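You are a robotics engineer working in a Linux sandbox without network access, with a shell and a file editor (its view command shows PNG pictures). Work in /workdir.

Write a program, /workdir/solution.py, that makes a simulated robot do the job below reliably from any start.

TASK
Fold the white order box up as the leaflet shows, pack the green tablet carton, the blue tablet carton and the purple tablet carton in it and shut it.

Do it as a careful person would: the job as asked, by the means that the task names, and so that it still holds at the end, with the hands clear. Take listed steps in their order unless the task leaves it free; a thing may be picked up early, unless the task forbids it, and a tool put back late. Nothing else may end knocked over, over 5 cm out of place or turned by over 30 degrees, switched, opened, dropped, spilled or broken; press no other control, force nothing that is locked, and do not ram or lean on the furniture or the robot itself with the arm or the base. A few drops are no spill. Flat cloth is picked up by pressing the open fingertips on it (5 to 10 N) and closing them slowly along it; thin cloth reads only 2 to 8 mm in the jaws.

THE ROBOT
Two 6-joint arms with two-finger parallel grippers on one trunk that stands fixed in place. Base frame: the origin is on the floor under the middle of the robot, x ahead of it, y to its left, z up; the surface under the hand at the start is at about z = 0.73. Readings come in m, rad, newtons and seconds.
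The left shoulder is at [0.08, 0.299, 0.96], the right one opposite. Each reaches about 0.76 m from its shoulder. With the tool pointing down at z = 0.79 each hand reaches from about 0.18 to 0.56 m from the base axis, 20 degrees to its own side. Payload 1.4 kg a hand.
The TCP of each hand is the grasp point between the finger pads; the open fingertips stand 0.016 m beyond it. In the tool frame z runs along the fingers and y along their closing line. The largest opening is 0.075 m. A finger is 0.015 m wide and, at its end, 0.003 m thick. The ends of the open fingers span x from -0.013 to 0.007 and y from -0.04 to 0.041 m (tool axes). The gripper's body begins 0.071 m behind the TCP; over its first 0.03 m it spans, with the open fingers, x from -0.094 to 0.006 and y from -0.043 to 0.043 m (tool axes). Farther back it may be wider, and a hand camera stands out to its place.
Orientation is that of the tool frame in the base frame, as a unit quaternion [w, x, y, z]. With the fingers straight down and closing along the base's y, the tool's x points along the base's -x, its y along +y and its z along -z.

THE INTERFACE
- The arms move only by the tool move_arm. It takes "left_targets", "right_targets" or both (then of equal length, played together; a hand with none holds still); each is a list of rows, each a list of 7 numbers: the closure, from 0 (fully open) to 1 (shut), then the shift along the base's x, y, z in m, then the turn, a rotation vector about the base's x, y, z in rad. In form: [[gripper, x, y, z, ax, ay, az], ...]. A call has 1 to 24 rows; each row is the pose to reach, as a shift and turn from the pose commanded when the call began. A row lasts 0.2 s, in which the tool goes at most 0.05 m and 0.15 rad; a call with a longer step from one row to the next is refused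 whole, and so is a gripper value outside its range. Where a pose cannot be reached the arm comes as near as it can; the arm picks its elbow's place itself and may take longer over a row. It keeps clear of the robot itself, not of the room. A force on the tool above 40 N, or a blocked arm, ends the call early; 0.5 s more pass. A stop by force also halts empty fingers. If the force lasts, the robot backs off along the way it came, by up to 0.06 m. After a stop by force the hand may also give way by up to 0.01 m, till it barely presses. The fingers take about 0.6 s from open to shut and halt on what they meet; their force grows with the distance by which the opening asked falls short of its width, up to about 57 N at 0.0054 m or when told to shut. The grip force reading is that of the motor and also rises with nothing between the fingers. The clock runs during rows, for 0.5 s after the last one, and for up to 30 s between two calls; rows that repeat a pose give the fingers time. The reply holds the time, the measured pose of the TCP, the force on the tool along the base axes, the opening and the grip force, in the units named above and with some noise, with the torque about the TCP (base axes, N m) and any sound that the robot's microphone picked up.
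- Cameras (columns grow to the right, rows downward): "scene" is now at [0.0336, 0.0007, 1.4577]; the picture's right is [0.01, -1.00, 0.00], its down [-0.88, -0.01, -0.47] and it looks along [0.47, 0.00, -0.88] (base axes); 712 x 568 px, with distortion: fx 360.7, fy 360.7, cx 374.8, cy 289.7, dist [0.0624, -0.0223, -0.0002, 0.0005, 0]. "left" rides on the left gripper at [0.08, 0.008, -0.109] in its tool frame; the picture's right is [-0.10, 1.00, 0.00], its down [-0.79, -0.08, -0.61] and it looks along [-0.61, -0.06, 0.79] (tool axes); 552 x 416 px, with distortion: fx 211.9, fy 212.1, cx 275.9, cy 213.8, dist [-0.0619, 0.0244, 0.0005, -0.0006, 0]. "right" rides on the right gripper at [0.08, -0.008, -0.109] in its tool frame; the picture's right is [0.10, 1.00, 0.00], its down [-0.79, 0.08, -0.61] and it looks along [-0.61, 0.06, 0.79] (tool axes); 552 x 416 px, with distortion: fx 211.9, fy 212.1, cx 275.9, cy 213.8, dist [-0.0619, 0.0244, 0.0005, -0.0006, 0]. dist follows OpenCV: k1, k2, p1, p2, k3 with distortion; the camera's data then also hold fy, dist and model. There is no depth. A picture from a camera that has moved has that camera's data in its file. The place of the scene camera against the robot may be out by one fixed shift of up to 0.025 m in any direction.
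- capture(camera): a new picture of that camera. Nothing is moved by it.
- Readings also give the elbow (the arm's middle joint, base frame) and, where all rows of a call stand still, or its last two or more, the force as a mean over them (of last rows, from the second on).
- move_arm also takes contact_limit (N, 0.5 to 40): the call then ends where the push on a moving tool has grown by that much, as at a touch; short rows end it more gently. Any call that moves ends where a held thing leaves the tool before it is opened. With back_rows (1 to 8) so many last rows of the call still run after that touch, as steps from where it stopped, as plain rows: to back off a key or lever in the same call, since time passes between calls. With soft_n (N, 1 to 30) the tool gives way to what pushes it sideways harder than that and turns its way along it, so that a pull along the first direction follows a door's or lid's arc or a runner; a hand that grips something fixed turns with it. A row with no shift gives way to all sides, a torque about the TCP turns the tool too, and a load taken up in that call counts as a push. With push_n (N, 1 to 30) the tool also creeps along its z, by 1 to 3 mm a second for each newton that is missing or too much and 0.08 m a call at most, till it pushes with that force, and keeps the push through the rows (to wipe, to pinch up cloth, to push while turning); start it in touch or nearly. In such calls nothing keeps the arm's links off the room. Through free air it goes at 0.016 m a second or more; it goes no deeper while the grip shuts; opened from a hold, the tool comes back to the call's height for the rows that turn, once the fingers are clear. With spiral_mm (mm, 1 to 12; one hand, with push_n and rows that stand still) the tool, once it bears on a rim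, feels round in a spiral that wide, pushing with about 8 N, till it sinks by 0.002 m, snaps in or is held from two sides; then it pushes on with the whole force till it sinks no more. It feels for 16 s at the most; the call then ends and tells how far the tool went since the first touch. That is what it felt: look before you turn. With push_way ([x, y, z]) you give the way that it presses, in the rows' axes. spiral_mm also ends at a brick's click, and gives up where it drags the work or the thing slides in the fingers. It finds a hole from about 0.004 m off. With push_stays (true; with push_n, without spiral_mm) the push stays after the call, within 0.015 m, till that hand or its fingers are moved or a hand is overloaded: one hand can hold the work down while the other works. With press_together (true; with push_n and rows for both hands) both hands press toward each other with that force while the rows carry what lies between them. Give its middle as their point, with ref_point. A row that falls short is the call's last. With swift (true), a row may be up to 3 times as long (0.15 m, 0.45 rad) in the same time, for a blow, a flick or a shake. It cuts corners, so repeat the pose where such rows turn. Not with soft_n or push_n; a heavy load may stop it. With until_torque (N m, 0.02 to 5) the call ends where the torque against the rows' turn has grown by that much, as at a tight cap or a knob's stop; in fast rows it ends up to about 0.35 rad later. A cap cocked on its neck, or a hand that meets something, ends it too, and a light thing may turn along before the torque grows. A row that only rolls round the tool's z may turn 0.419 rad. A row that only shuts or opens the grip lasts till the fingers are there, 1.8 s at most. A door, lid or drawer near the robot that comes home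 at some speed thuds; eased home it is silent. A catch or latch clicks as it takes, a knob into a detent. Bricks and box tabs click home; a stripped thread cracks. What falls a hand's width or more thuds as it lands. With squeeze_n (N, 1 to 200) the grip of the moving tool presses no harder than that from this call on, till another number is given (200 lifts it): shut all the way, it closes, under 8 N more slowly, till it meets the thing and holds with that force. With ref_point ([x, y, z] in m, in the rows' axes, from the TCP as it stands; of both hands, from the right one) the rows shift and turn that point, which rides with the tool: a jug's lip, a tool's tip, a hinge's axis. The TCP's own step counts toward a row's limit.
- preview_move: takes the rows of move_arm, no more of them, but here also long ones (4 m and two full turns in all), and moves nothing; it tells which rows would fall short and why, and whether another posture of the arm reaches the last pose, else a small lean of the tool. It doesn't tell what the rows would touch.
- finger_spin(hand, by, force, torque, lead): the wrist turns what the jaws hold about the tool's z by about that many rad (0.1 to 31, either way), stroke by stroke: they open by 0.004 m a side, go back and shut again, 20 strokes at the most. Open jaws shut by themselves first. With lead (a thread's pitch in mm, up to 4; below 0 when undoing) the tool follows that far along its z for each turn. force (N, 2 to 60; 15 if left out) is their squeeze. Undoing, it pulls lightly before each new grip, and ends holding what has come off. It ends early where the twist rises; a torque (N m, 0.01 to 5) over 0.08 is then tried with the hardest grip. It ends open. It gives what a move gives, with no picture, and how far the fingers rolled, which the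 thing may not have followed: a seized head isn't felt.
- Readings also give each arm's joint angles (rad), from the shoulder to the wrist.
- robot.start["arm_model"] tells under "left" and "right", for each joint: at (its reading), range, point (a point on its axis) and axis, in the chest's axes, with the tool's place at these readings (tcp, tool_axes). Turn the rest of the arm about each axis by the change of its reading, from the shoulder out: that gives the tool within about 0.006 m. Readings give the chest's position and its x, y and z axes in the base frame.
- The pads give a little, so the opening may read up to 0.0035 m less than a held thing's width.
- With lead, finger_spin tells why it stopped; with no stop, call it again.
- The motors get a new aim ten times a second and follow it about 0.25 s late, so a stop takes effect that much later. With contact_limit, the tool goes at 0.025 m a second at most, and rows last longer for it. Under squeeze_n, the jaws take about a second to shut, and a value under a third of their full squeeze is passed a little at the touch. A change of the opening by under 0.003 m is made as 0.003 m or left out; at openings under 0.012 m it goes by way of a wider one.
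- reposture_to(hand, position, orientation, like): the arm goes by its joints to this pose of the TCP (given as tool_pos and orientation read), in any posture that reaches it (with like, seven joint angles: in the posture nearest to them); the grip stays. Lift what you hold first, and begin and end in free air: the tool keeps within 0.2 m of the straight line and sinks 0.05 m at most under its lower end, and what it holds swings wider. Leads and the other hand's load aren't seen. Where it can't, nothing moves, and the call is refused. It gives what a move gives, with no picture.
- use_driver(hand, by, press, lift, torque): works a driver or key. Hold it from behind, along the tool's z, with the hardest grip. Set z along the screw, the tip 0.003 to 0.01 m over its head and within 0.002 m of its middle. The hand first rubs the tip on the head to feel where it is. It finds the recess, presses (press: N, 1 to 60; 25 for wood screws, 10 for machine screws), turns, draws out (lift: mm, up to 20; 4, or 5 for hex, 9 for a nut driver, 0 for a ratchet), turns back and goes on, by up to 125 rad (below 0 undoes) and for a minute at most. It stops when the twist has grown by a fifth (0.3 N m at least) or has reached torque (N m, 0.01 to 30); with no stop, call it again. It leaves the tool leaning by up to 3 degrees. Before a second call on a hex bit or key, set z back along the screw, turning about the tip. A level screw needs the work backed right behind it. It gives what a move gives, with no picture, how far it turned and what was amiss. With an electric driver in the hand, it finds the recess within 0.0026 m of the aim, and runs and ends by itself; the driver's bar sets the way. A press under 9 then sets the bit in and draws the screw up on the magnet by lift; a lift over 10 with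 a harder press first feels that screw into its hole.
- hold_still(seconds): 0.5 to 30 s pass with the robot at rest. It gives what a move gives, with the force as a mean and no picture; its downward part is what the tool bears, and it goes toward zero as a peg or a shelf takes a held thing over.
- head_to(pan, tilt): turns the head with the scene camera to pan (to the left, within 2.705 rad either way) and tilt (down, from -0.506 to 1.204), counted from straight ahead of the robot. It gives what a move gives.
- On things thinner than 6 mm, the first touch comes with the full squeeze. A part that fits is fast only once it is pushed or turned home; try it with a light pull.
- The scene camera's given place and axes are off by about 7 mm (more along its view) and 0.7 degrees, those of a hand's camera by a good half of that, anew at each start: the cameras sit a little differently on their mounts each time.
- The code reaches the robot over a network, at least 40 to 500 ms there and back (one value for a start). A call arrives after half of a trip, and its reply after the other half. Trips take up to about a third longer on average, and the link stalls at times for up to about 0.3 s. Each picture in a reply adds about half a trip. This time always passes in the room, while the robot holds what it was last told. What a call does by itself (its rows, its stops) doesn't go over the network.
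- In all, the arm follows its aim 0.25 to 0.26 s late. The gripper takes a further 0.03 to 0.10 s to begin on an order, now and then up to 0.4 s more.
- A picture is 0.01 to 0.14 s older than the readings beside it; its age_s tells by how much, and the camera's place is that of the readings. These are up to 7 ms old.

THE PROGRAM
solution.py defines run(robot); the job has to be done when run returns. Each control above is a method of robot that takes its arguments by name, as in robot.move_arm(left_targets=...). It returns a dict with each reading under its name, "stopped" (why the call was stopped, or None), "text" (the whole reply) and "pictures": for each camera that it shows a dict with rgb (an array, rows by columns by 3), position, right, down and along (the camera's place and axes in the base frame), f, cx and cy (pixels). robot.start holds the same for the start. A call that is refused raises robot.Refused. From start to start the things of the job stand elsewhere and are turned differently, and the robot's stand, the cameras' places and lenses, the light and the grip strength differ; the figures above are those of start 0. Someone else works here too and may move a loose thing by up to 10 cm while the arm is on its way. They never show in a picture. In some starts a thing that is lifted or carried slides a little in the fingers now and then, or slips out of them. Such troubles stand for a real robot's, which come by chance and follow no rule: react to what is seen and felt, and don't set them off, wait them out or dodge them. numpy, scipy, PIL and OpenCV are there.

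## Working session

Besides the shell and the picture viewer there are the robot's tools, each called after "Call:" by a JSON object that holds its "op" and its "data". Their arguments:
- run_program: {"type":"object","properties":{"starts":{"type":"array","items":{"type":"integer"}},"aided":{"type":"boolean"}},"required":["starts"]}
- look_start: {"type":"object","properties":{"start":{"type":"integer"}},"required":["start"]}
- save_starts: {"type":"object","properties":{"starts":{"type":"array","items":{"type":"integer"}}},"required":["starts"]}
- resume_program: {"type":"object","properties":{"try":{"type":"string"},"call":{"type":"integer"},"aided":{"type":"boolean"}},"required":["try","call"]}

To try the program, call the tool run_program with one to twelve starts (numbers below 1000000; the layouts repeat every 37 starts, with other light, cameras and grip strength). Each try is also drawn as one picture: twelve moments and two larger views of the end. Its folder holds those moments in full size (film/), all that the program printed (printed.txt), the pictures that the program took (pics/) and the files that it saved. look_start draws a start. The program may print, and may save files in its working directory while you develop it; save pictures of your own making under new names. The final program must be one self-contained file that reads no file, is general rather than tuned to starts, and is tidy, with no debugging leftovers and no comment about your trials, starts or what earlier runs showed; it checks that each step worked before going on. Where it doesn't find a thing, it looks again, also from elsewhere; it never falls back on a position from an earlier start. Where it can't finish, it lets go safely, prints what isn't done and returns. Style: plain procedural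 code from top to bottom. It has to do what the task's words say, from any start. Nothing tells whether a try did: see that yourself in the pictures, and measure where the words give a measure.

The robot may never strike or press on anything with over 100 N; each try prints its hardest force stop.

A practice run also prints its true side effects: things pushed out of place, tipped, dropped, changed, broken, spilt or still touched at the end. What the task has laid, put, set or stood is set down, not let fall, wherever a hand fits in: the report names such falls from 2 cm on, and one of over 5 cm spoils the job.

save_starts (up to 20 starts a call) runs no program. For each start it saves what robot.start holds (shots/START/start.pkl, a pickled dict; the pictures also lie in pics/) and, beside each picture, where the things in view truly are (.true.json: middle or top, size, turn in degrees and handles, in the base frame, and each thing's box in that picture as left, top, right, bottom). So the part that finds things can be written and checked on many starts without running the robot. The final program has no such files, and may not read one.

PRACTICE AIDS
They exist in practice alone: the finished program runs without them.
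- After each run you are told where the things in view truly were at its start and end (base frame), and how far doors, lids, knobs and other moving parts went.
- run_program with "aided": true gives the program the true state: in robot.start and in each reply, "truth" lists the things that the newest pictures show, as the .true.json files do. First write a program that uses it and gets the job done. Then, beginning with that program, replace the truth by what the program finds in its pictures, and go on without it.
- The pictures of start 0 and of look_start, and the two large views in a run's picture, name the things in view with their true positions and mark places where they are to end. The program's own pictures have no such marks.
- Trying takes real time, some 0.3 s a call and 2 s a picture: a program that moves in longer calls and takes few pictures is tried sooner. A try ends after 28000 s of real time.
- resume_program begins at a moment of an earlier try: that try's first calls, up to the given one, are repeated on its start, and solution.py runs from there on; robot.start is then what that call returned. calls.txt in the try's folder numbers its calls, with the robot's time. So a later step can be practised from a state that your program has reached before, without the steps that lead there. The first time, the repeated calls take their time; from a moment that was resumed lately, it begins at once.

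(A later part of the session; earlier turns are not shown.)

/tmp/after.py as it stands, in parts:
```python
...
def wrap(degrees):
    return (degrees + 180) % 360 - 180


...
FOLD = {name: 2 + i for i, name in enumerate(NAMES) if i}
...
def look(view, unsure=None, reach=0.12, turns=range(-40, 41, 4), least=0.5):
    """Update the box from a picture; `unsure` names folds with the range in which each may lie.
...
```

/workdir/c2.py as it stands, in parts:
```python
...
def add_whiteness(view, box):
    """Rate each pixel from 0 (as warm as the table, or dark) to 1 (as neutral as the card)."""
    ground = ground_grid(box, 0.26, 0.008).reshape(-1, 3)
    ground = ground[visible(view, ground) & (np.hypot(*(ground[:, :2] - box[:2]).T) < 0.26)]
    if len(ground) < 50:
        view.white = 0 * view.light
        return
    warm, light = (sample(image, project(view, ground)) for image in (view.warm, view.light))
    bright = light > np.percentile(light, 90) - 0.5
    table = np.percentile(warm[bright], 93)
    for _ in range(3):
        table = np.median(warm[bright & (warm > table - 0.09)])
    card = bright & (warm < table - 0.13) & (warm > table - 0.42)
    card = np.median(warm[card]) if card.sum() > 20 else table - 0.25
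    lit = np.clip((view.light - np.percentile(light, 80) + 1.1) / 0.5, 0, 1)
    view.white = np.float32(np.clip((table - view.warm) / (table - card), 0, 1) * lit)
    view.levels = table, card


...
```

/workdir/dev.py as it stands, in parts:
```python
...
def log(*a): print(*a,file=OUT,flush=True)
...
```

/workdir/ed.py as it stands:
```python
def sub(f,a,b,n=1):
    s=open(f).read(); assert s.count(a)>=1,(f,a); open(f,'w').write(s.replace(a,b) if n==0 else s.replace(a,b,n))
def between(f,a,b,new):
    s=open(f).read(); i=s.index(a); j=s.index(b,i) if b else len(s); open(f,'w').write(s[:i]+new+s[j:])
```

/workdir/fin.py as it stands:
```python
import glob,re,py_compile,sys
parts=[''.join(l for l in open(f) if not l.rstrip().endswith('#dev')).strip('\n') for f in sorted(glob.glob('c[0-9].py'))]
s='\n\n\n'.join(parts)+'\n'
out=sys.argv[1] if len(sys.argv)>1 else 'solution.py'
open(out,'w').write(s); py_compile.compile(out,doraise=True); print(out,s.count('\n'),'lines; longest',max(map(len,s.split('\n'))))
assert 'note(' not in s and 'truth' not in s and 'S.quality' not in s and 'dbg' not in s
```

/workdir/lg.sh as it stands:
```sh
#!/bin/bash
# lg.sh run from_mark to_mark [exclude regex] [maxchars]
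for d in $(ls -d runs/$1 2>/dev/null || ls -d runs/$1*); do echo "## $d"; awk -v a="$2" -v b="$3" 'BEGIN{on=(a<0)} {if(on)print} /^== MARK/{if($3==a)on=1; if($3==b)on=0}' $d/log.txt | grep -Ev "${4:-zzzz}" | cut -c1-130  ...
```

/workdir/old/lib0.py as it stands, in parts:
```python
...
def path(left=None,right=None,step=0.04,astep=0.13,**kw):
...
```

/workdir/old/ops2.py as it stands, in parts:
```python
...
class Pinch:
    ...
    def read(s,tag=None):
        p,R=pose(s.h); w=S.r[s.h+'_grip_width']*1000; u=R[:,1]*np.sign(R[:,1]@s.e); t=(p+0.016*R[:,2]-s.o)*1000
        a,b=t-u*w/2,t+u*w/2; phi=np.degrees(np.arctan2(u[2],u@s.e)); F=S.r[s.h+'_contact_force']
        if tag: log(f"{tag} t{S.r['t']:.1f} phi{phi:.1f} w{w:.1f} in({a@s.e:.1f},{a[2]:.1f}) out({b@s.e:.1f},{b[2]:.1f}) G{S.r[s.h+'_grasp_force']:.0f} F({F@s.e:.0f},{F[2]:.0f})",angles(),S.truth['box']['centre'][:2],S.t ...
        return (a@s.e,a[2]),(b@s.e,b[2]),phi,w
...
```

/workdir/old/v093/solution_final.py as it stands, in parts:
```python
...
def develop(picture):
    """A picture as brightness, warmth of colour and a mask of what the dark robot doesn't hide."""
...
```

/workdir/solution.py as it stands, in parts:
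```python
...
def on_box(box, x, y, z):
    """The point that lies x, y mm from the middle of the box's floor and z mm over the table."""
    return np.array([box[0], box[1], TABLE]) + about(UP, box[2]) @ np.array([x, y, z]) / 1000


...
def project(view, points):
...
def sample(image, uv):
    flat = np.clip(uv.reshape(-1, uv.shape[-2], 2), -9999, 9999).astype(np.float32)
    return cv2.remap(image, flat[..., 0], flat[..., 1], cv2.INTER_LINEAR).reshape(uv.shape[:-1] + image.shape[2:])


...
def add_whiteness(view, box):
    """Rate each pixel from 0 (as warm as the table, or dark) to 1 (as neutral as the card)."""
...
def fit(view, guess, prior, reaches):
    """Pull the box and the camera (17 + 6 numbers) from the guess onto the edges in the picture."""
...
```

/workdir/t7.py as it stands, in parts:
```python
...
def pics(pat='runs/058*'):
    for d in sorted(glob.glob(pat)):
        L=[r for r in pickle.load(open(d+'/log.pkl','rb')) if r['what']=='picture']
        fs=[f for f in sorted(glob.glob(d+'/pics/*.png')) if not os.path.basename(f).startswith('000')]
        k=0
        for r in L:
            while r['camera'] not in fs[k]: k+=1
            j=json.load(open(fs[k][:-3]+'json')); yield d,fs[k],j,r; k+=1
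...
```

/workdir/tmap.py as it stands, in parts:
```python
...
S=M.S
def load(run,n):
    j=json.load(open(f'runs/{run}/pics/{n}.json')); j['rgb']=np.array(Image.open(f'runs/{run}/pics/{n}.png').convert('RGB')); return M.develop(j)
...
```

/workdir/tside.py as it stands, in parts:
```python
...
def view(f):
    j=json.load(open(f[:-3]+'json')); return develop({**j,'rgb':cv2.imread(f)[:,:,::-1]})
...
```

```bash
cd /workdir && cp old/v093/solution_final.py solution.py; ./lg.sh 097_start267 -1 99 zzzz 5000; echo; for s in 304 341 378; do ./lg.sh 097_start$s 1 2 '^ *look' 700; done
```

```text
## runs/097_start267
L 6 s q18 [137 102 150]|L 9 l q00 [137 102 150]|L 12 l q25 [137 102 150]|L 15 l q23 [137 102 150]|L 19 r q00 [137 102 150]|L 22 r q78 [14 6 -4]|L 26 l q87 [3 1 -2]|L 31 r q83 [3 1 -1]|L 34 s q41 [3 1 -1]|L 36 s q40 [3 1 -1]|L 39 l q00 [3 1 -1]|L 42 l q19 [3 1 -1]|L 45 l q72 [-11 6 -2]|== MARK 0 call 45 t 85 [0.25 -0.1 -152.13]|park green 0.08 [left, right] {left: 0.01, right: 0.36}|to right [0.24 -0.48 90 ]|RANGE 46 right [0.41 0.89 0.77 1.57 0 -0.53]|carton green q79 [2 8 -2 0]|grip 16.2|park green 0.09 [left, right] {left: 0.01, right: 0.36}|to right [0.24 -0.48 90 ]|RANGE 71 right [0.45 0.9 0.77 1.57 0 -0.53]|carton green q66 [2 7 -1 23]|on its|park green 0.09 [left, right] {left: 0.01, right: 0.36}|to right [0.24 -0.48 90 ]|carton green q76 [-2 8 -2 3]|grip 38.9|carry at 115|lowered -1|carton green q83 [-2 -3 -1 0]|park blue 0.16 [] {left: 0.01, right: 0.36}|draw blue left [0.34 0.03 -53 ] 0.81 0.05 [-0.18 -0.67 -0.72] [0.81 0.31 -0.49]|carton blue q87 [4 -6 -3 0]|press [-6 -6]|carton blue q00 False|Error take_from_memory:1879 < park:2043 < <lambda>:2119 < keep_trying:1277 < for_each_carton:2119 < <lambda>:2229 Stuck("the blue|END 290.7|

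## runs/097_start304
plan Rs=0 72 [0.3 -0.04 -150.55] legs 1|leg right None None [0.3 -0.04 -150.55]|press [-8.8 -6 ]|way (left, left, 1) [0.2]|stroke 0 -28 1 Ls=30 lead 24 -17|stroke 32 -34 0 Ls=106 lead 58 -16|closed Ls=137 21 20|stroke 71 -49 1 Ls=127 lead 90 0|closed Ls=143 26 26|held Ls=146 24 2|plan Rs=0 18 [0.38 -0.13 135.19] legs 1|leg right left -1 [0.38 -0.13 -224.81]|grip 2.2|way (right, right, 1) [0.24]|stroke 0 -27 2 Rs=31 lead 22 -16|stroke 32 -34 2 Rs=101 lead 59 -15|closed Rs=135 21 20|stroke 70 -48 2 Rs=129 lead 90 -1|closed Rs=144 24 26|held Rs=141 26 0|== MARK 2 call 229 t 482 [0.38 -0.14 -225.44] Rs83 Ls86 Rfe-6 Lfe-11 Rbe-6 Lbe-11|
## runs/097_start341
plan Rs=0 66 [0.3 -0.02 -150.29] legs 1|leg right None None [0.3 -0.02 -150.29]|press [-9.1 -6 ]|way (left, left, 1) [0.2]|stroke 0 -28 2 Ls=29 lead 24 -17|stroke 31 -34 1 Ls=102 lead 56 -15|closed Ls=136 21 20|stroke 72 -49 1 Ls=129 lead 90 -1|closed Ls=142 25 26|held Ls=143 25 0|plan Rs=0 19 [0.38 -0.15 136.58] legs 1|leg right left -1 [0.38 -0.15 -223.42]|grip 2.2|way (right, right, 1) [0.25]|stroke 0 -28 2 Rs=29 lead 24 -15|stroke 30 -31 1 Rs=109 lead 55 -16|closed Rs=138 18 18|stroke 72 -48 1 Rs=130 lead 90 -1|closed Rs=143 26 26|held Rs=146 25 1|== MARK 2 call 229 t 528 [0.38 -0.15 -223.11] Rs87 Ls84 Rfe-11 Lfe-6 Rbe-11 Lbe-6|
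## runs/097_start378
plan Rs=0 74 [0.31 -0.04 -151.16] legs 1|leg right None None [0.31 -0.04 -151.16]|press [-8.9 -6 ]|way (left, left, 1) [0.19]|stroke 0 -30 2 Ls=27 lead 26 -17|stroke 28 -34 1 Ls=103 lead 55 -15|closed Ls=136 21 20|stroke 71 -49 1 Ls=131 lead 90 -1|closed Ls=144 26 26|held Ls=145 26 0|plan Rs=0 19 [0.38 -0.14 134.44] legs 1|leg right left -1 [0.38 -0.14 -225.56]|grip 2.2|way (right, right, 1) [0.26]|stroke 0 -29 2 Rs=33 lead 24 -14|stroke 32 -35 2 Rs=105 lead 59 -15|closed Rs=137 21 21|stroke 70 -47 2 Rs=129 lead 90 -1|closed Rs=142 25 25|held Rs=145 24 0|== MARK 2 call 231 t 461 [0.39 -0.15 -225.58] Rs86 Ls86 Rfe-9 Lfe-9 Rbe-9 Lbe-9|
```

```bash
cd /workdir && ls runs/097_start267/pics | grep png | tr '\n' ' '; cat sh.py | head -20
```

```text
000_left.png 000_right.png 000_scene.png 008_scene.png 011_left.png 015_left.png 019_left.png 024_right.png 028_right.png 033_left.png 040_right.png 044_scene.png 046_scene.png 049_left.png 053_left.png 057_left.png 064_right.png 078_scene.png 081_left.png 085_left.png 089_left.png 095_right.png 103_right.png 122_right.png 128_left.png 141_left.png 146_scene.png 149_left.png 152_left.png 156_left.png 160_right.png 164_right.png 167_right.png import sys,glob,os,cv2,numpy as np
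run=sys.argv[1]; n=int(sys.argv[2]); ims=[]
for a in sys.argv[3:]:
    f=glob.glob(f'/workdir/runs/{run}/pics/{int(a):03d}_*.png')[0]; im=cv2.imread(f); im=cv2.resize(im,(552,416)); cv2.putText(im,os.path.basename(f),(5,15),0,.5,(0,0,255),1); ims.append(im)
ims+=[ims[0]*0]*(-len(ims)%n)
if os.path.exists('/workdir/pics/v1.png'): os.remove('/workdir/pics/v1.png')
cv2.imwrite('/workdir/pics/v1.png',np.vstack([np.hstack(ims[i:i+n]) for i in range(0,len(ims),n)]))
```

```bash
cd /workdir && python3 sh.py 097_start267 3 8 28 33 64 128 141; sed -n '558,700p' old/v093/solution_final.py
```

```text
def contour(view, box):
    """The cut edges as the view would show them: pixel, direction across and how much each counts."""
    R, t = panel_frames(box)
    face = np.sign(dot(view.at - t, R[:, :, 2]))[OWNER]
    points = edge_places(box, face)
    normal = R[OWNER, :, 2]
    out = np.einsum('nij,nj->ni', R[OWNER, :, :2], EDGE[:, 3:])
    uv = project(view, points)
    along = project(view, points + 0.001 * np.cross(normal, out)) - uv
    size = np.linalg.norm(along, axis=1)
    across = along[:, ::-1] * [1, -1] / (size[:, None] + 1e-9)
    spread = dot(project(view, points + 0.001 * out) - uv, across)
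    across *= np.sign(spread)[:, None]
    beside = points + out * (0.0015 / np.maximum(abs(spread), 0.3))[:, None]
    hits = ray_hits(view.at, np.vstack([points, beside]), R, t)
    hits[np.tile(OWNER, 2), np.arange(2 * len(points))] = np.inf
    before, behind = hits.min(0).reshape(2, -1)
    cut_shows = dot(project(view, points - (face * CARD)[:, None] * normal) - uv, across) > 0.8
    tucked = ('front' in S.done) & np.char.endswith(NAMES, 'front ear')[OWNER]
    weight = ((before > 0.985) & visible(view, points) & ~tucked) * np.minimum(size * 4, 3) / 3
    return SimpleNamespace(uv=uv, across=across, face=face, weight=weight, plain=np.isinf(behind) | cut_shows)


def edge_strength(view, edges, reach, span):
    """How much the picture looks like each edge at each offset across it."""
    offsets = np.arange(-reach - span, reach + span + 0.01, 0.5)
    lines = edges.uv[:, None] + offsets[:, None] * edges.across[:, None]
    m = int(2 * span)
    kernel = np.r_[np.ones(m), 0, -np.ones(m)][None] / m
    white, light = (cv2.filter2D(sample(image, lines), -1, kernel)[:, m:-m] for image in (view.white, view.light))
    clear = cv2.erode(np.float32(sample(view.seen, lines) > 0.99), np.ones((1, 2 * m + 1)))[:, m:-m]
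    shade = np.where(edges.plain, 0.5, 1)[:, None] * np.minimum(abs(light) * 4, 0.6)
    return offsets[m:-m], np.maximum(white, shade) * clear


def agreement(view, box, reach=1):
    """For each edge point, its weight and how well the picture bears it out."""
    edges = contour(view, box)
    return edges.weight, np.minimum(edge_strength(view, edges, reach, 1.5)[1].max(1), 0.5) * 2


def fit(view, guess, prior, reaches):
    """Pull the box and the camera (17 + 6 numbers) from the guess onto the edges in the picture."""
    start = np.r_[S.mean[BOX], np.zeros(6)]
    state = np.r_[guess, np.zeros(23 - len(guess))]
    probes = np.r_[1e-4, 1e-4, np.full(15, 0.05), np.full(3, 1e-4), np.full(3, 5e-4)]
    for reach in reaches:
        edges = contour(nudged(view, state[17:]), state[BOX])
        offsets, strength = edge_strength(view, edges, reach, max(1.5, reach // 5))
        J = np.stack([dot(project(nudged(view, s[17:]), edge_places(s[BOX], edges.face)) - edges.uv, edges.across)
                      for s in state + np.diag(probes)], 1) / probes
        change = np.zeros(23)
        for width in np.maximum(reach * np.array([0.7, 0.5, 0.35, 0.25]), 0.8):
            vote = np.maximum(strength - 0.12, 0) ** 2 * np.exp(-0.5 * ((offsets - (J @ change)[:, None]) / width) ** 2)
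            total = vote.sum(1)
            weighted = J.T * edges.weight * total / (total + 0.15) / (width ** 2 + 1) / 3
            information = weighted @ J
            pull = np.linalg.solve(np.eye(23) + information @ prior,
                                   weighted @ (vote @ offsets / (total + 1e-9) + J @ (state - start)))
            change = start + prior @ pull - state
        state = state + change
    weight, match = agreement(nudged(view, state[17:]), state[BOX])
    return SimpleNamespace(state=state, pull=pull, information=information, quality=weight @ match / (weight.sum() + 10),
                           score=weight @ (match - 0.4))


def search(view, reach, turns):
    """The poses near the expected one at which the box's outline covers the white on the table, the best first."""
    step, box = 0.004, S.mean[BOX]
    ground = ground_grid(box, reach + 0.28, step)
    footing = look_up(S.footing, ground)
    white = np.float32((2 * sample(view.white, project(view, ground)) - 1) * visible(view, ground))
    white[(footing < 0) & (white > 0)] = 0
    found = []
    for degrees in turns:
        turned = box + degrees * np.eye(17)[2]
        shape = np.zeros((141, 141), np.uint8)
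        for corners in panel_corners(turned):
            shadow = view.at + (corners - view.at) * (view.at[2] - TABLE) / np.maximum(view.at[2] - corners[:, 2:], 0.02)
            cv2.fillPoly(shape, [np.int32(((shadow[:, 1::-1] - box[1::-1]) / step + 70) * 16)], 1, shift=4)
        rim = np.ones((7, 7))
        pattern = 2.0 * shape - cv2.dilate(shape, rim) - 0.7 * cv2.erode(shape, rim)
        scores = cv2.matchTemplate(white, np.float32(pattern), cv2.TM_CCORR)
        shift = np.array(np.unravel_index(scores.argmax(), scores.shape)) - (len(scores) - 1) / 2
        found.append((scores.max(), turned + np.r_[shift * step, np.zeros(15)]))
    poses = []
    for _, guess in sorted(found, key=lambda each: -each[0]):
        if all(apart(guess, each) > 0.02 for each in poses):
            poses.append(guess)
    return poses


def scan(view, box, index, values):
    """The box with one fold set to the value that the picture bears out best."""
    boxes = np.tile(box, (len(values), 1))
    boxes[:, index] = values
    return boxes[np.argmax([weight @ (match - 0.4) for weight, match in (agreement(view, each, 2) for each in boxes)])]


def believe(view, result):
    """Take a fit into the filter; gives the view with its camera put right."""
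    spread = S.cov @ view.link.T
    S.mean = S.mean + spread @ result.pull
    S.cov = S.cov - spread @ np.linalg.solve(np.eye(23) + result.information @ view.link @ spread, result.information) @ spread.T
    S.cov = (S.cov + S.cov.T) / 2
    if view.camera != 'scene':
        p, R = pose(view.camera)
        S.aim[view.camera] = changed(S.aim[view.camera], p=p, R=R)
    return nudged(view, result.state[17:])


def refit(view, guess, prior, unsure):
    """Fit the box from a guess, trying each fold in `unsure` all through its range."""
    result = fit(view, guess, prior, (12, 8, 4, 3, 2))
    for name, (low, high) in unsure.items():
        box = scan(nudged(view, result.state[17:]), result.state[BOX], FOLD[name], np.arange(low, high + 1, 3))
        result = fit(view, np.r_[box, result.state[17:]], prior, (6, 4, 3, 2))
    return result


def look(view, unsure=None, reach=0.12, turns=range(-40, 41, 4), least=0.5):
    """Update the box from a picture; `unsure` names folds with the range in which each may lie.

    Gives the view, or None if the box isn't seen within the reach and the turns of where it was expected.
    """
    unsure = unsure or {}
    loosen(0.0005, 0.2)
    S.cov[3:17, 3:17] += np.diag(S.mean[3:17] > 3) * 0.7 ** 2
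    for name in unsure:
        expect(FOLD[name], angle(name), 30)
    add_whiteness(view, S.mean[BOX])
    prior = view.link @ S.cov @ view.link.T
    result = max((refit(view, guess, prior, unsure) for guess in (S.mean[BOX], search(view, 0.03, range(-12, 13, 3))[0])),
                 key=lambda each: each.score)
    wide, doubtful = np.diag(np.r_[0.1, 0.1, 30, np.zeros(20)]) ** 2, result.quality < 0.6
    others = [refit(view, guess, prior + wide, unsure) for guess in search(view, reach, turns)[:4 if doubtful else 1]
              if doubtful or apart(guess, result.state) > 0.015]
    moved = max(others or [result], key=lambda each: each.score)
    if moved.quality > 0.54 and moved.score > 1.15 * max(result.score, 0) + 5:
        loosen(0.1, 30)
        result = moved
    return believe(view, result) if result.quality > least else None
```

View /workdir/pics/v1.png

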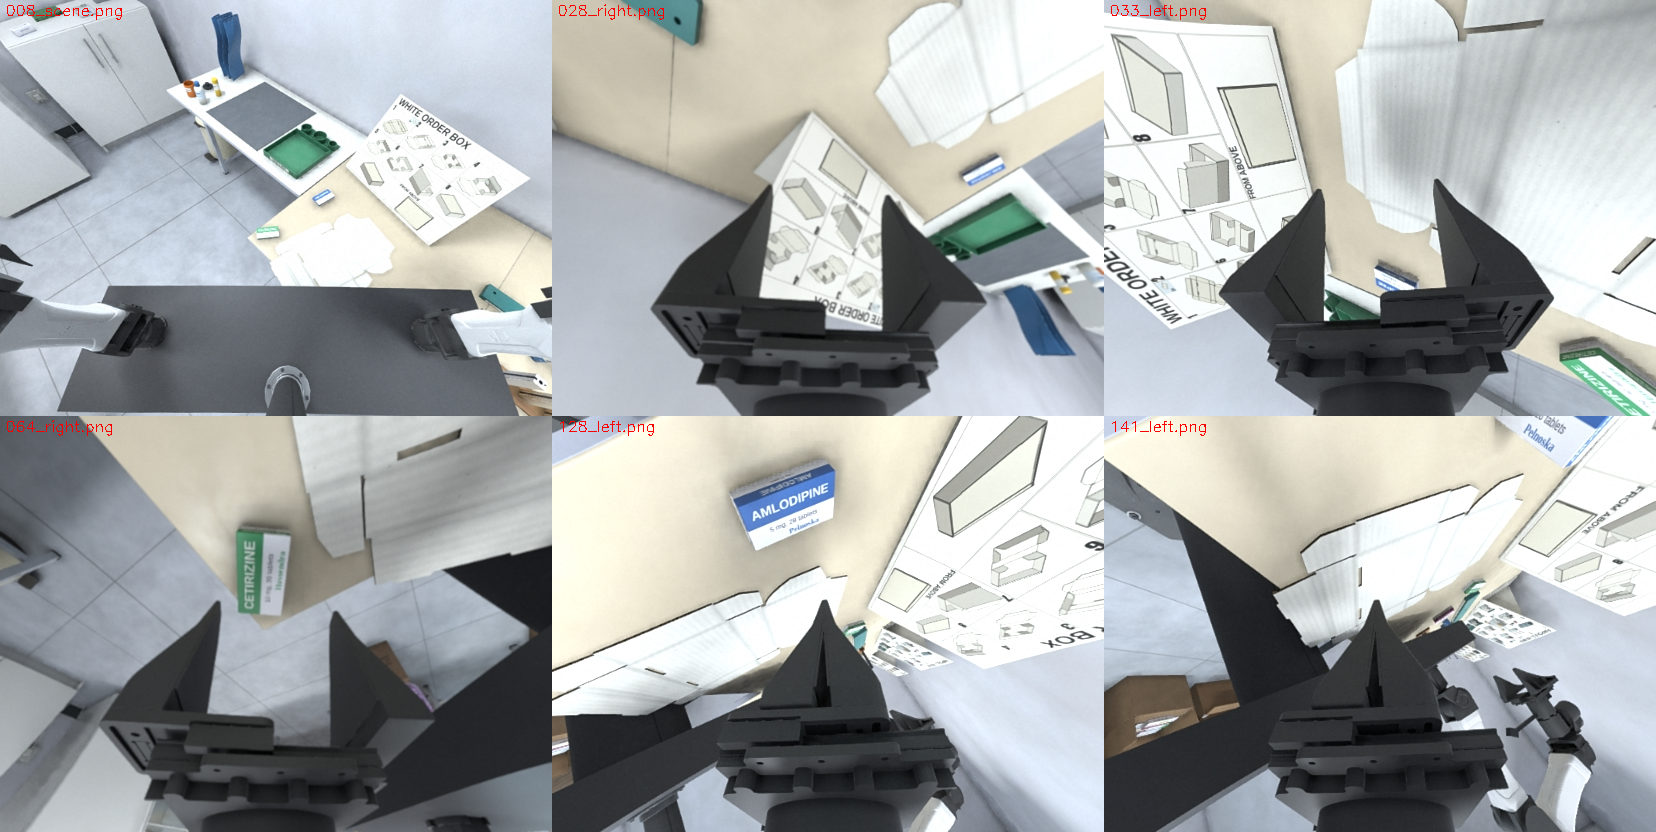

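```bash
cd /workdir && cat > texp.py <<'EOF'
import glob,re,os,json,numpy as np
from PIL import Image
best={}
for d in sorted(glob.glob('runs/*_start*')):
    f=d+'/pics/008_scene.png'
    if os.path.exists(f): best[int(d.split('start')[1])]=f
out=[]
for s,f in best.items():
    a=np.array(Image.open(f).convert('RGB'))[230:400,250:500].reshape(-1,3)
    out.append(((a.min(1)>245).mean(),(a[:,0]>248).mean(),s,f))
out.sort(reverse=True); print(len(out),'starts')
for o in out[:10]: print('%.2f %.2f'%o[:2],o[2],o[3].split('/')[1])
EOF
python3 texp.py
cat > texp2.py <<'EOF'
import sys; sys.argv=['x',sys.argv[1]]
from tmap import *
for run,box in (('097_start267',(.263,-.102,-150)),('096_start230',(.263,-.102,-150)),('095_start216',(.286,-.076,-86))):
    v=load(run,'008_scene'); S.mean=np.zeros(47); S.mean[:3]=box; S.done=set(); S.footing=np.ones((2,2))
    for c in ((.4,0),box):
        M.add_whiteness(v,np.array(c)); 
        p=np.array([M.on_box(S.mean,0,y,0) for y in (0,100,150)]+[M.on_box(S.mean,-180,y,0) for y in (0,100,150)])
        r=M.fit(v,S.mean[:17],np.diag(np.r_[.02,.02,3,np.zeros(14),[.01]*6])**2,(12,8,4,3,2))
        print(run,np.round(v.levels,2),'white',M.sample(v.white,M.project(v,p)).round(1),'warm',M.sample(v.warm,M.project(v,p)).round(2),'q%.2f'%r.quality)
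EOF
python3 texp2.py solution.py
```

```text
12 starts
0.30 0.37 267 097_start267
0.17 0.14 23 074_start23
0.01 0.01 378 097_start378
0.00 0.01 8 083_start8
0.00 0.00 193 093_start193
0.00 0.00 82 077_start82
0.00 0.00 304 097_start304
0.00 0.00 341 097_start341
0.00 0.00 230 096_start230
0.00 0.00 171 086_start171
097_start267 [ 0.11 -0.12] white [0.5 0.5 0.5 0.1 0.  0. ] warm [0.   0.   0.   0.09 0.11 0.11] q0.41
097_start267 [ 0.11 -0.12] white [0.5 0.5 0.5 0.1 0.  0. ] warm [0.   0.   0.   0.09 0.11 0.11] q0.41
096_start230 [ 0.14 -0.02] white [0.9 0.9 0.9 0.  0.  0. ] warm [-0.01 -0.    0.01  0.14  0.15  0.15] q0.74
096_start230 [ 0.14 -0.  ] white [1.  1.  0.9 0.  0.  0. ] warm [-0.01 -0.    0.01  0.14  0.15  0.15] q0.77Traceback (most recent call last):
  File "/workdir/texp2.py", line 4, in <module>
    v=load(run,'008_scene'); S.mean=np.zeros(47); S.mean[:3]=box; S.done=set(); S.footing=np.ones((2,2))
  File "/workdir/tmap.py", line 7, in load
    j=json.load(open(f'runs/{run}/pics/{n}.json')); j['rgb']=np.array(Image.open(f'runs/{run}/pics/{n}.png').convert('RGB')); return M.develop(j)
                ~~~~^^^^^^^^^^^^^^^^^^^^^^^^^^^^^
FileNotFoundError: [Errno 2] No such file or directory: 'runs/095_start216/pics/008_scene.json'
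```

```bash
cd /workdir && ls shots | wc -l; python3 - <<'EOF'
import json,glob
f=sorted(glob.glob('shots/0/pics/*scene*.true.json'))[0]; j=json.load(open(f)); print(f, str(j)[:400])
EOF
cp c2.py /tmp/c2_old.py
python3 - <<'EOF'
from ed import *
sub('c2.py',"""    card = bright & (warm < table - 0.13) & (warm > table - 0.42)
    card = np.median(warm[card]) if card.sum() > 20 else table - 0.25
""","""    # A strong light bleaches the table, but the card is still lighter than it, unlike the bluish floor.
    lighter = (light > np.median(light[bright & (warm > table - 0.04)])) & (warm < table - 0.06)
    samples = [warm[pale & (warm > table - 0.42)] for pale in (bright & (warm < table - 0.13), lighter)]
    card = max([np.median(each) for each in samples if len(each) > 20] or [table - 0.25])
""")
EOF
python3 fin.py /tmp/new.py; grep -n "levels" c?.py dev.py | head
```

```text
37
shots/0/pics/000_scene.true.json {'time_s': 0.0, 'things': [{'name': 'white order box', 'centre': [0.434, 0.044, 0.731], 'size': [0.173, 0.113, 0.003], 'yaw': 101.0, 'tilt': 0, 'foot_top_z': [0.73, 0.733], 'box': [317, 263, 391, 319]}, {'name': 'green tablet carton', 'centre': [0.507, 0.284, 0.738], 'size': [0.072, 0.04, 0.017], 'yaw': -150.0, 'tilt': 0, 'foot_top_z': [0.73, 0.747], 'box': [240, 244, 269, 277]}, {'name': 'white o
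/tmp/new.py 2151 lines; longest 130
c2.py:236:    view.levels = table, card
```

```bash
cd /workdir && cat > texp3.py <<'EOF'
import sys,glob,os,re,json,importlib.util,numpy as np,random
from PIL import Image
from multiprocessing import Pool
def mod(p,n):
    sp=importlib.util.spec_from_file_location(n,p); M=importlib.util.module_from_spec(sp); sp.loader.exec_module(M); return M
A,B=mod('old/v093/solution_final.py','a'),mod(sys.argv[1],'b')
def load(M,f):
    j=json.load(open(f[:-4]+'.json')); j['rgb']=np.array(Image.open(f).convert('RGB')); return M.develop(j)
T={l:[t for t in json.load(open(f'shots/{l}/pics/000_scene.true.json'))['things'] if t['name']=='white order box'] for l in range(37)}
def one(a):
    s,f=a
    if not T[s%37]: return None
    t=T[s%37][0]; out=[]
    for M in (A,B):
        S=M.S; v=load(M,f); S.mean=np.zeros(47); S.mean[:3]=*t['centre'][:2],t['yaw']; S.done=set()
        M.add_whiteness(v,np.array([.4,0]))
        r=M.fit(v,S.mean[:17],np.diag(np.r_[.02,.02,3,np.zeros(14),[.01]*6])**2,(12,8,4,3,2)); out+=[r.quality,v.levels[0]-v.levels[1]]
    return [s]+out
if __name__=='__main__':
    best={}
    for d in sorted(glob.glob('runs/0[7-9]*_start*')):
        c=open(d+'/calls.txt').read().split('\n')[:12]
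        fs=sorted(f for f in glob.glob(d+'/pics/0[01]?_scene.png') if '000_' not in f)
        if fs and any('head_to' in l for l in c): best[int(d.split('start')[1])]=fs[0]
    R=np.array([r for r in Pool(2).map(one,best.items()) if r]); np.set_printoptions(precision=2,suppress=True,linewidth=150)
    print(len(R),'q old pct',np.percentile(R[:,1],[0,5,25,50,100]),'new',np.percentile(R[:,3],[0,5,25,50,100]))
    print('contrast old',np.percentile(R[:,2],[0,5,50,100]),'new',np.percentile(R[:,4],[0,5,50,100]))
    d=R[:,3]-R[:,1]; o=np.argsort(d); print(R[o[:3]]); print(R[o[-5:]])
EOF
time python3 texp3.py /tmp/new.py
```

```text
Traceback (most recent call last):
  File "/workdir/texp3.py", line 22, in <module>
    c=open(d+'/calls.txt').read().split('\n')[:12]
      ~~~~^^^^^^^^^^^^^^^^
FileNotFoundError: [Errno 2] No such file or directory: 'runs/075_start8/calls.txt'

real	0m0.526s
user	0m0.624s
sys	0m0.048s
```

```bash
cd /workdir && sed -i "s|c=open(d+'/calls.txt').read().split('\\\\n')\[:12\]|c=open(d+'/calls.txt').read().split('\\\\n')[:12] if os.path.exists(d+'/calls.txt') else []|" texp3.py && time python3 texp3.py /tmp/new.py 2>&1 | tail -14
```

```text
121 q old pct [0.41 0.69 0.78 0.82 0.9 ] new [0.6  0.71 0.79 0.82 0.9 ]
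contrast old [0.13 0.14 0.15 0.23] new [0.11 0.14 0.15 0.19]
[[233.     0.88   0.15   0.89   0.15]
 [121.     0.87   0.15   0.87   0.15]
 [158.     0.84   0.15   0.84   0.14]]
[[304.     0.67   0.17   0.71   0.14]
 [156.     0.73   0.16   0.77   0.14]
 [136.     0.72   0.14   0.78   0.11]
 [378.     0.64   0.21   0.78   0.14]
 [267.     0.41   0.23   0.61   0.11]]
real	0m13.414s
user	0m23.772s
sys	0m0.847s
```

```bash
cd /workdir && python3 - <<'EOF'
import pickle,collections
L=pickle.load(open('runs/097_start304/log.pkl','rb'))
print(collections.Counter(r['what'] for r in L))
for w in ('look','capture'):
    r=[r for r in L if r['what']==w]
    if r: print({k:str(v)[:60] for k,v in r[5].items()})
EOF
grep -n "def look" -A12 dev.py | cut -c1-220 | head -24
```

```text
Counter({'move_arm': 163, 'hold_still': 36, 'capture': 29, 'carton': 24, 'look': 16, 'mark': 3, 'head_to': 1})
{'what': 'look', 'call': '124', 'a': '(None,)', 'k': "{'least': 0.5}", 'pre': '(array([ 3.03333822e-01, -4.28457069e-02, -1.50547241e+02,  ', 'post': '[ 3.03973167e-01 -4.40146048e-02 -1.49144175e+02  0.00000000', 'q': '0.8924892184534834', 'view0': "{'at': array([ 0.26408537, -0.02498919,  0.92742403]), 'R': ", 'view': "{'at': array([ 0.26390639, -0.02492201,  0.92697039]), 'R': ", 'truth': "{'box': {'name': 'white order box', 'centre': [0.306, -0.049"}
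{'what': 'capture', 'call': '33', 'args': "{'camera': 'scene'}", 'tr': "{'right side': 0, 'left side': 0, 'right front ear': 0, 'lef", 'box': "{'name': 'white order box', 'centre': [0.263, -0.102, 0.731]", 'stopped': 'None', 'text': 'taken', 'taken': '', 'pic': "{'position': array([ 0.0368, -0.    ,  1.4605]), 'right': ar"}
42:def look(view,*a,**k):
43-    pre=(S.mean.copy(),S.cov.copy()); v0={x:getattr(view,x) for x in('at','R','pivot','link','camera')}; v=_look(view,*a,**k); b=TRUTH.get('box')
44-    err='' if not b else '%s'%np.r_[(S.mean[:2]-b['centre'][:2])*1000,wrap(S.mean[2]-b['yaw'])].round(); un=a[0] if a and a[0] else {}
45-    log('  look',S.robot.n,view.camera[0],'q%.2f'%S.quality,err or S.mean[:3].round(3),' '.join(f'{s}{angle(n):.0f}'+(f'/{tr(n)}' if b else '') for n,s in AB.items() if n in un or ('hem' in un and s in('wt','iw')) or 
46-    LOG.append(dict(what='look',call=S.robot.n,a=a,k=k,pre=pre,post=S.mean.copy(),q=S.quality,view0=v0,view=v and {x:getattr(v,x) for x in('at','R','pivot')},truth=dict(TRUTH)))
47-    return v
48-_fc=find_carton
49-def find_carton(view,*a):
50-    r=_fc(view,*a); LOG.append(dict(what='carton',call=S.robot.n,a=a,view={x:getattr(view,x) for x in('at','R','pivot','camera')},box=S.mean[BOX].copy(),r=r,q=S.quality,truth=dict(TRUTH))); return r
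51-def stages():
52-    return [lambda: keep_trying(get_bearings,3,'bearings'), lambda: for_each_carton(park), lambda: work_through(flap_ways('right side', 'left side'),'sides'),
53-            lambda: work_through(ear_ways(),'ears'), lambda: work_through(flap_ways('wall top') + upright_ways(),'hem'), lambda: work_through(front_ways(),'front'),
54-            lambda: work_through(flap_ways('right lid wing', 'left lid wing', 'lid flap'),'wings'), lambda: for_each_carton(pack),
```

```bash
cd /workdir && cat > texp4.py <<'EOF'
import sys,glob,os,pickle,numpy as np,random
from multiprocessing import Pool
from texp3 import A,B,load
def prep(M,f,r):
    S=M.S; v=load(M,f); vars(v).update(r['view0']); v.camera='scene'
    S.mean,S.cov=r['pre'][0].copy(),r['pre'][1].copy(); S.footing=np.ones((2,2)); S.done={'front'} if S.mean[M.FOLD['inner wall']]>60 and S.mean[M.FOLD['front wall']]>80 else set()
    return v
def levels(a):
    out=[]
    for M in (A,B):
        v=prep(M,*a); v.levels=(0,0); M.add_whiteness(v,M.S.mean[M.BOX]); out.append(v.levels[0]-v.levels[1])
    return out
def one(a):
    f,r=a; out=[]
    for M in (A,B):
        v=prep(M,f,r); got=[]; bel=M.believe; M.believe=lambda v,x:(got.append(x.quality),bel(v,x))[1]
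        M.look(v,*r['a'],**r['k']); M.believe=bel; S=M.S; b=r['truth']['box']
        out+=[got[0] if got else 0,np.hypot(*(S.mean[:2]-b['centre'][:2]))*1000+abs(M.wrap(S.mean[2]-b['yaw']))*1.7]; out.append(S.mean[3:17].copy())
    return out[:2]+out[3:5]+[abs(out[2]-out[5]).max()]
if __name__=='__main__':
    J=[]
    for d in sorted(glob.glob('runs/08[2-6]_start*')+glob.glob('runs/097_start*')):
        if not os.path.exists(d+'/log.pkl'): continue
        L=pickle.load(open(d+'/log.pkl','rb')); pics=sorted([f for f in glob.glob(d+'/pics/*.png') if '/000_' not in f],key=lambda f:int(os.path.basename(f).split('_')[0]))
        if sum(r['what']=='capture' for r in L)!=len(pics): continue
        k=-1
        for r in L:
            k+=r['what']=='capture'
            if r['what']=='look' and r['view0']['camera']!='scene' and r['truth'].get('box') and r['view0']['camera'] in pics[k]: J.append((pics[k],r))
    P=Pool(2); C=np.array(P.map(levels,J)); np.set_printoptions(precision=2,suppress=True,linewidth=150); q=[0,1,5,25,50,75,95,100]
    print(len(J),'old',np.percentile(C[:,0],q),'new',np.percentile(C[:,1],q)); big=np.flatnonzero(abs(C[:,0]-C[:,1])>0.02); print('differ',len(big))
    random.seed(0); big=random.sample(list(big),min(len(big),300)); R=np.array(P.map(one,[J[i] for i in big]))
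    print('dq',np.percentile(R[:,2]-R[:,0],q),'derr',np.percentile(R[:,3]-R[:,1],q),'dang',np.percentile(R[:,4],q)); print('refused',(R[:,0]==0).sum(),(R[:,2]==0).sum())
    for i in list(np.argsort(R[:,1]-R[:,3])[:3])+list(np.argsort(-R[:,4])[:4]): print(J[big[i]][0][5:],C[big[i]],R[i])
EOF
time OMP_NUM_THREADS=1 python3 texp4.py /tmp/new.py 2>&1 | tail -14
```

```text
1661 old [0.   0.13 0.14 0.15 0.15 0.16 0.21 0.25] new [0.   0.12 0.13 0.14 0.15 0.15 0.17 0.25]
differ 80
dq [0.   0.   0.01 0.05 0.1  0.13 0.25 0.62] derr [-4.83 -4.22 -0.61 -0.13 -0.01  0.07  0.88  1.4 ] dang [0.   0.   0.03 0.14 0.26 0.61 1.28 1.68]
refused 4 3
084_start156/pics/177_right.png [0.2  0.11] [ 0.56 16.64  0.81 18.04  0.24]
086_start164/pics/680_left.png [0.24 0.14] [0.62 4.77 0.78 5.78 0.61]
084_start150/pics/777_left.png [0.24 0.15] [ 0.63  9.68  0.73 10.63  1.48]
086_start168/pics/275_left.png [0.14 0.11] [0.7  2.49 0.72 2.16 1.68]
086_start162/pics/882_left.png [0.2  0.15] [0.7  5.75 0.78 5.12 1.67]
084_start150/pics/777_left.png [0.24 0.15] [ 0.63  9.68  0.73 10.63  1.48]
084_start150/pics/714_right.png [0.23 0.16] [ 0.58 14.1   0.66 13.8   1.33]
real	1m8.459s
user	1m59.913s
sys	0m4.944s
```

```bash
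cd /workdir && python3 - <<'EOF'
from ed import *
sub('c2.py',"    view.levels = table, card\n","    view.levels = table, card #dev\n")
EOF
grep -n -B6 -A3 "force on the tool" runs/097_start341/log.txt | cut -c1-210; echo; grep -l "force on the tool" runs/08[2-6]_start*/log.txt | wc -l; ls -d runs/08[2-6]_start* | wc -l; grep -h "force on the tool" runs/08[2-6]_start*/log.txt | cut -c1-60,130-230
```

```text
4-  look 18 s q0.82 [ 0. -2. -0.] 
5-== MARK 0 call 18 t 52 [   0.26   -0.1  -150.29] 
6-      park green 0.08 ['left', 'right'] {'left': 0.05, 'right': 0.37}
7-      to right [ 0.25 -0.52 90.  ]
8-      carton green q0.71 [10. 20.  0.  0.]
9-   RANGE 22 right [ 0.91  1.41  0.24  1.6  -0.   -0.75]
10:   !! 26 pick_up stopped in row 4 (right hand): the force on the tool passed its limit at 40 N (the reading []
11-      park green 0.08 ['left'] {'left': 0.05, 'right': 0.37}
12-      to left [  0.34   0.03 330.  ]
13-      carton green q0.70 [-1.  3. -1. 23.]

2
27
   !! 558 tuck_front stopped in row 8 (right hand): the forc
   !! 860 follow stopped in row 1 (right hand): the force on
   !! 898 follow stopped in row 1 (right hand): the force on
   !! 688 lower stopped in row 3 (right hand): the force on 
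```

```bash
cd /workdir && python3 fin.py && python3 lint.py solution.py && diff old/v093/solution_final.py solution.py; mkdir -p old/v098 && cp c?.py dev.py old/v098/ && cp solution.py old/v098/solution_final.py
```

```text
solution.py 2150 lines; longest 130
S never read set() never set set()
{100: 221, 110: 116, 120: 42, 125: 15, 130: 0, 140: 0, 150: 0}
546,547c546,549
<     card = bright & (warm < table - 0.13) & (warm > table - 0.42)
<     card = np.median(warm[card]) if card.sum() > 20 else table - 0.25
---
>     # A strong light bleaches the table, but the card is still lighter than it, unlike the bluish floor.
>     lighter = (light > np.median(light[bright & (warm > table - 0.04)])) & (warm < table - 0.06)
>     samples = [warm[pale & (warm > table - 0.42)] for pale in (bright & (warm < table - 0.13), lighter)]
>     card = max([np.median(each) for each in samples if len(each) > 20] or [table - 0.25])
550d551
<     view.levels = table, card
```

Call:
{"op": "run_program", "data": {"starts": [267,415,5001,5004,5007,5010,5013,5016,5019,5022,5025,5028]}}

```text
start 267: the program ran to its end; ended at 1219 s after 713 calls; force stops 0; side effects: none; picture: runs/098_start267/film.png
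truly, at the start (base frame, m): white order box middle [0.263, -0.102, 0.731], turned -150.0 degrees; green tablet carton middle [0.366, 0.074, 0.738], turned -82.0 degrees; white order box inside top [0.263, -0.103, 0.733], turned -150.0 degrees; blue tablet carton middle [0.518, -0.12, 0.738], turned -55.0 degrees; white order box left front ear middle [0.316, 0.02, 0.731], turned to -0.0 degrees (shut 90.0, open 0.0); white order box front wall middle [0.224, -0.034, 0.731], turned to -0.0 degrees (shut 90.0, open 0.0); white order box right lid wing middle [0.254, -0.281, 0.731], turned to 0.0 degrees (shut 90.0, open 0.0); white order box wall top middle [0.213, -0.014, 0.731], turned to -0.0 degrees (shut 90.0, open 0.0); white order box lid flap middle [0.37, -0.29, 0.731], turned to 0.0 degrees (shut 90.0, open 0.0); white order box inner wall middle [0.201, 0.007, 0.731], turned to -0.0 degrees (shut 90.0, open 0.0); white order box lid middle [0.336, -0.231, 0.731], turned to -0.0 degrees (shut 90.0, open 0.0); white order box left side middle [0.356, -0.049, 0.731], turned to 0.0 degrees (shut 90.0, open 0.0); white order box right back ear middle [0.208, -0.221, 0.731], turned to 0.0 degrees (shut 90.0, open 0.0); white order box back wall middle [0.301, -0.169, 0.731], turned to -0.0 degrees (shut 90.0, open 0.0); white order box left back ear middle [0.393, -0.115, 0.731], turned to 0.0 degrees (shut 90.0, open 0.0); white order box left lid wing middle [0.422, -0.185, 0.731], turned to 0.0 degrees (shut 90.0, open 0.0)
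truly, at the end (base frame, m): white order box middle [0.388, 0.002, 0.731], turned 150.0 degrees; green tablet carton middle [0.388, -0.002, 0.741], turned -121.0 degrees; white order box inside top [0.387, 0.001, 0.733], turned 150.0 degrees; blue tablet carton middle [0.353, 0.047, 0.762], turned 61.0 degrees; purple tablet carton middle [0.098, -0.489, 0.738], turned -33.0 degrees; grooved post middle [-0.022, -0.507, 0.794], turned -135.0 degrees; grooved post middle [-0.062, -0.547, 0.794], turned -135.0 degrees; battery middle [0.021, -0.619, 0.755], turned -135.0 degrees; lamp bar middle [0.096, -0.648, 0.738], turned -135.0 degrees; grooved post middle [-0.101, -0.586, 0.794], turned -135.0 degrees; battery middle [-0.023, -0.663, 0.755], turned -135.0 degrees; peg board middle [-0.062, -0.547, 0.744], turned -135.0 degrees; black panel middle [-0.051, -0.81, 0.791], turned -135.0 degrees; white order box lid flap middle [0.282, -0.178, 0.746], turned to 59.2 degrees (shut 90.0, open 0.0)
truly, parts that move: white order box left front ear turns from 90 (shut) to 0 (open) degrees: -0 at the start, -15.7 to 172 on the way, 89.5 at the end; white order box front wall turns from 90 (shut) to 0 (open) degrees: -0 at the start, -0.2 to 90.8 on the way, 89.4 at the end; white order box right lid wing turns from 90 (shut) to 0 (open) degrees: 0 at the start, 0 to 172 on the way, 98.5 at the end; white order box wall top turns from 90 (shut) to 0 (open) degrees: -0 at the start, -0 to 101.9 on the way, 80.1 at the end; white order box lid flap turns from 90 (shut) to 0 (open) degrees: 0 at the start, 0 to 112.9 on the way, 59.2 at the end; white order box inner wall turns from 90 (shut) to 0 (open) degrees: -0 at the start, -1.5 to 110.7 on the way, 98.7 at the end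; white order box lid turns from 90 (shut) to 0 (open) degrees: -0 at the start, -0.2 to 0.6 on the way, 0 at the end; white order box left side turns from 90 (shut) to 0 (open) degrees: 0 at the start, 0 to 142.3 on the way, 91.8 at the end
Not finished: the blue carton couldn't be moved. The box is not shut and holds 1 of the 3 cartons.

start 415: the program ran to its end; ended at 469 s after 160 calls; force stops 0; side effects: none; picture: runs/098_start415/film.png
truly, at the start (base frame, m): white order box middle [0.263, -0.102, 0.731], turned -150.0 degrees; green tablet carton middle [0.366, 0.074, 0.738], turned -82.0 degrees; white order box inside top [0.263, -0.103, 0.733], turned -150.0 degrees; blue tablet carton middle [0.518, -0.12, 0.738], turned -55.0 degrees; white order box lid flap middle [0.37, -0.29, 0.731], turned to 0.0 degrees (shut 90.0, open 0.0); white order box right lid wing middle [0.253, -0.281, 0.731], turned to 0.0 degrees (shut 90.0, open 0.0); white order box left front ear middle [0.316, 0.02, 0.731], turned to -0.0 degrees (shut 90.0, open 0.0); white order box front wall middle [0.224, -0.034, 0.731], turned to -0.0 degrees (shut 90.0, open 0.0); white order box wall top middle [0.213, -0.014, 0.731], turned to -0.0 degrees (shut 90.0, open 0.0); white order box inner wall middle [0.201, 0.007, 0.731], turned to -0.0 degrees (shut 90.0, open 0.0); white order box lid middle [0.336, -0.231, 0.731], turned to -0.0 degrees (shut 90.0, open 0.0); white order box left side middle [0.356, -0.049, 0.731], turned to 0.0 degrees (shut 90.0, open 0.0); leaflet middle [0.557, -0.411, 0.863], turned -147.0 degrees; white order box right back ear middle [0.208, -0.221, 0.731], turned to 0.0 degrees (shut 90.0, open 0.0); white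 order box left back ear middle [0.393, -0.115, 0.731], turned to 0.0 degrees (shut 90.0, open 0.0); white order box back wall middle [0.301, -0.169, 0.731], turned to -0.0 degrees (shut 90.0, open 0.0)
truly, at the end (base frame, m): white order box middle [0.263, -0.102, 0.731], turned -150.0 degrees; green tablet carton middle [0.364, 0.077, 0.75], turned -83.0 degrees; white order box inside top [0.263, -0.103, 0.733], turned -150.0 degrees; blue tablet carton middle [0.518, -0.12, 0.738], turned -55.0 degrees; purple tablet carton middle [0.098, -0.489, 0.738], turned -33.0 degrees; grooved post middle [-0.022, -0.507, 0.794], turned -135.0 degrees; grooved post middle [-0.062, -0.547, 0.794], turned -135.0 degrees; battery middle [0.021, -0.619, 0.755], turned -135.0 degrees; lamp bar middle [0.096, -0.648, 0.738], turned -135.0 degrees; grooved post middle [-0.101, -0.586, 0.794], turned -135.0 degrees; battery middle [-0.023, -0.663, 0.755], turned -135.0 degrees; peg board middle [-0.062, -0.547, 0.744], turned -135.0 degrees; white order box right lid wing middle [0.253, -0.281, 0.731], turned to 0.0 degrees (shut 90.0, open 0.0); white order box right back ear middle [0.208, -0.221, 0.731], turned to 0.0 degrees (shut 90.0, open 0.0); black panel middle [-0.052, -0.81, 0.791], turned -135.0 degrees; white order box lid flap middle [0.37, -0.29, 0.731], turned to 0.0 degrees (shut 90.0, open 0.0)
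truly, parts that move: white order box lid flap turns from 90 (shut) to 0 (open) degrees: 0 at the start, 0 to 0 on the way, 0 at the end; white order box right lid wing turns from 90 (shut) to 0 (open) degrees: 0 at the start, 0 to 0 on the way, 0 at the end; white order box left front ear turns from 90 (shut) to 0 (open) degrees: -0 at the start, -0 to -0 on the way, -0 at the end; white order box front wall turns from 90 (shut) to 0 (open) degrees: -0 at the start, -0 to -0 on the way, -0 at the end; white order box wall top turns from 90 (shut) to 0 (open) degrees: -0 at the start, -0 to -0 on the way, -0 at the end; white order box inner wall turns from 90 (shut) to 0 (open) degrees: -0 at the start, -0 to -0 on the way, -0 at the end; white order box lid turns from 90 (shut) to 0 (open) degrees: -0 at the start, -0 to -0 on the way, -0 at the end; white order box left side turns from 90 (shut) to 0 (open) degrees: 0 at the start, 0 to 0 on the way, 0 at the end
Not finished: the green carton couldn't be moved. The box is not shut and holds 0 of the 3 cartons.

start 5001: the program ran to its end; ended at 1430 s after 696 calls; force stops 0; side effects: none; picture: runs/098_start5001/film.png
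truly, at the start (base frame, m): white order box middle [0.363, 0.019, 0.731], turned -96.0 degrees; green tablet carton middle [0.338, 0.227, 0.738], turned 70.0 degrees; white order box inside top [0.364, 0.019, 0.733], turned -96.0 degrees; blue tablet carton middle [0.45, 0.222, 0.738], turned -106.0 degrees; purple tablet carton middle [0.403, -0.184, 0.738], turned 39.0 degrees; white order box right side middle [0.352, -0.088, 0.731], turned to 0.0 degrees (shut 90.0, open 0.0); white order box right front ear middle [0.274, -0.08, 0.731], turned to -0.0 degrees (shut 90.0, open 0.0); white order box right back ear middle [0.429, -0.095, 0.731], turned to 0.0 degrees (shut 90.0, open 0.0); white order box front wall middle [0.286, 0.026, 0.731], turned to -0.0 degrees (shut 90.0, open 0.0); white order box wall top middle [0.262, 0.029, 0.731], turned to -0.0 degrees (shut 90.0, open 0.0); white order box left side middle [0.373, 0.126, 0.731], turned to 0.0 degrees (shut 90.0, open 0.0); white order box left front ear middle [0.295, 0.133, 0.731], turned to -0.0 degrees (shut 90.0, open 0.0); white order box inner wall middle [0.239, 0.031, 0.731], turned to 0.0 degrees (shut 90.0, open 0.0); white order box back wall middle [0.44, 0.012, 0.731], turned to -0.0 degrees (shut 90.0, open 0.0); white order box left back ear middle [0.449, 0.118, 0.731], turned to 0.0 degrees (shut 90.0, open 0.0); white order box right lid wing middle [0.504, -0.092, 0.731], turned to 0.0 degrees (shut 90.0, open 0.0)
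truly, at the end (base frame, m): white order box middle [0.38, 0.087, 0.731], turned 8.0 degrees; green tablet carton middle [0.376, 0.093, 0.741], turned 99.0 degrees; white order box inside top [0.38, 0.089, 0.733], turned 8.0 degrees; blue tablet carton middle [0.43, 0.1, 0.741], turned 98.0 degrees; purple tablet carton middle [0.328, 0.085, 0.741], turned -84.0 degrees; grooved post middle [0.393, -0.486, 0.794], turned -90.0 degrees; grooved post middle [0.393, -0.43, 0.794], turned -90.0 degrees; grooved post middle [0.393, -0.374, 0.794], turned -90.0 degrees; peg board middle [0.393, -0.43, 0.744], turned -90.0 degrees; battery middle [0.503, -0.485, 0.755], turned -90.0 degrees
truly, parts that move: white order box right side turns from 90 (shut) to 0 (open) degrees: 0 at the start, 0 to 141.5 on the way, 89.8 at the end; white order box right front ear turns from 90 (shut) to 0 (open) degrees: -0 at the start, -16 to 172 on the way, 89.5 at the end; white order box right back ear turns from 90 (shut) to 0 (open) degrees: 0 at the start, -16 to 172 on the way, 94.6 at the end; white order box front wall turns from 90 (shut) to 0 (open) degrees: -0 at the start, -0.3 to 90.8 on the way, 89.4 at the end; white order box wall top turns from 90 (shut) to 0 (open) degrees: -0 at the start, -0 to 98.4 on the way, 85 at the end; white order box left side turns from 90 (shut) to 0 (open) degrees: 0 at the start, 0 to 145.3 on the way, 90.4 at the end; white order box left front ear turns from 90 (shut) to 0 (open) degrees: -0 at the start, -26.3 to 172 on the way, 89.5 at the end; white order box inner wall turns from 90 (shut) to 0 (open) degrees: 0 at the start, -1.8 to 111.4 on the way, 95.2 at the end
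The box is folded, packed and shut.

start 5004: the program ran to its end; ended at 1121 s after 689 calls; force stops 0; side effects: none; picture: runs/098_start5004/film.png
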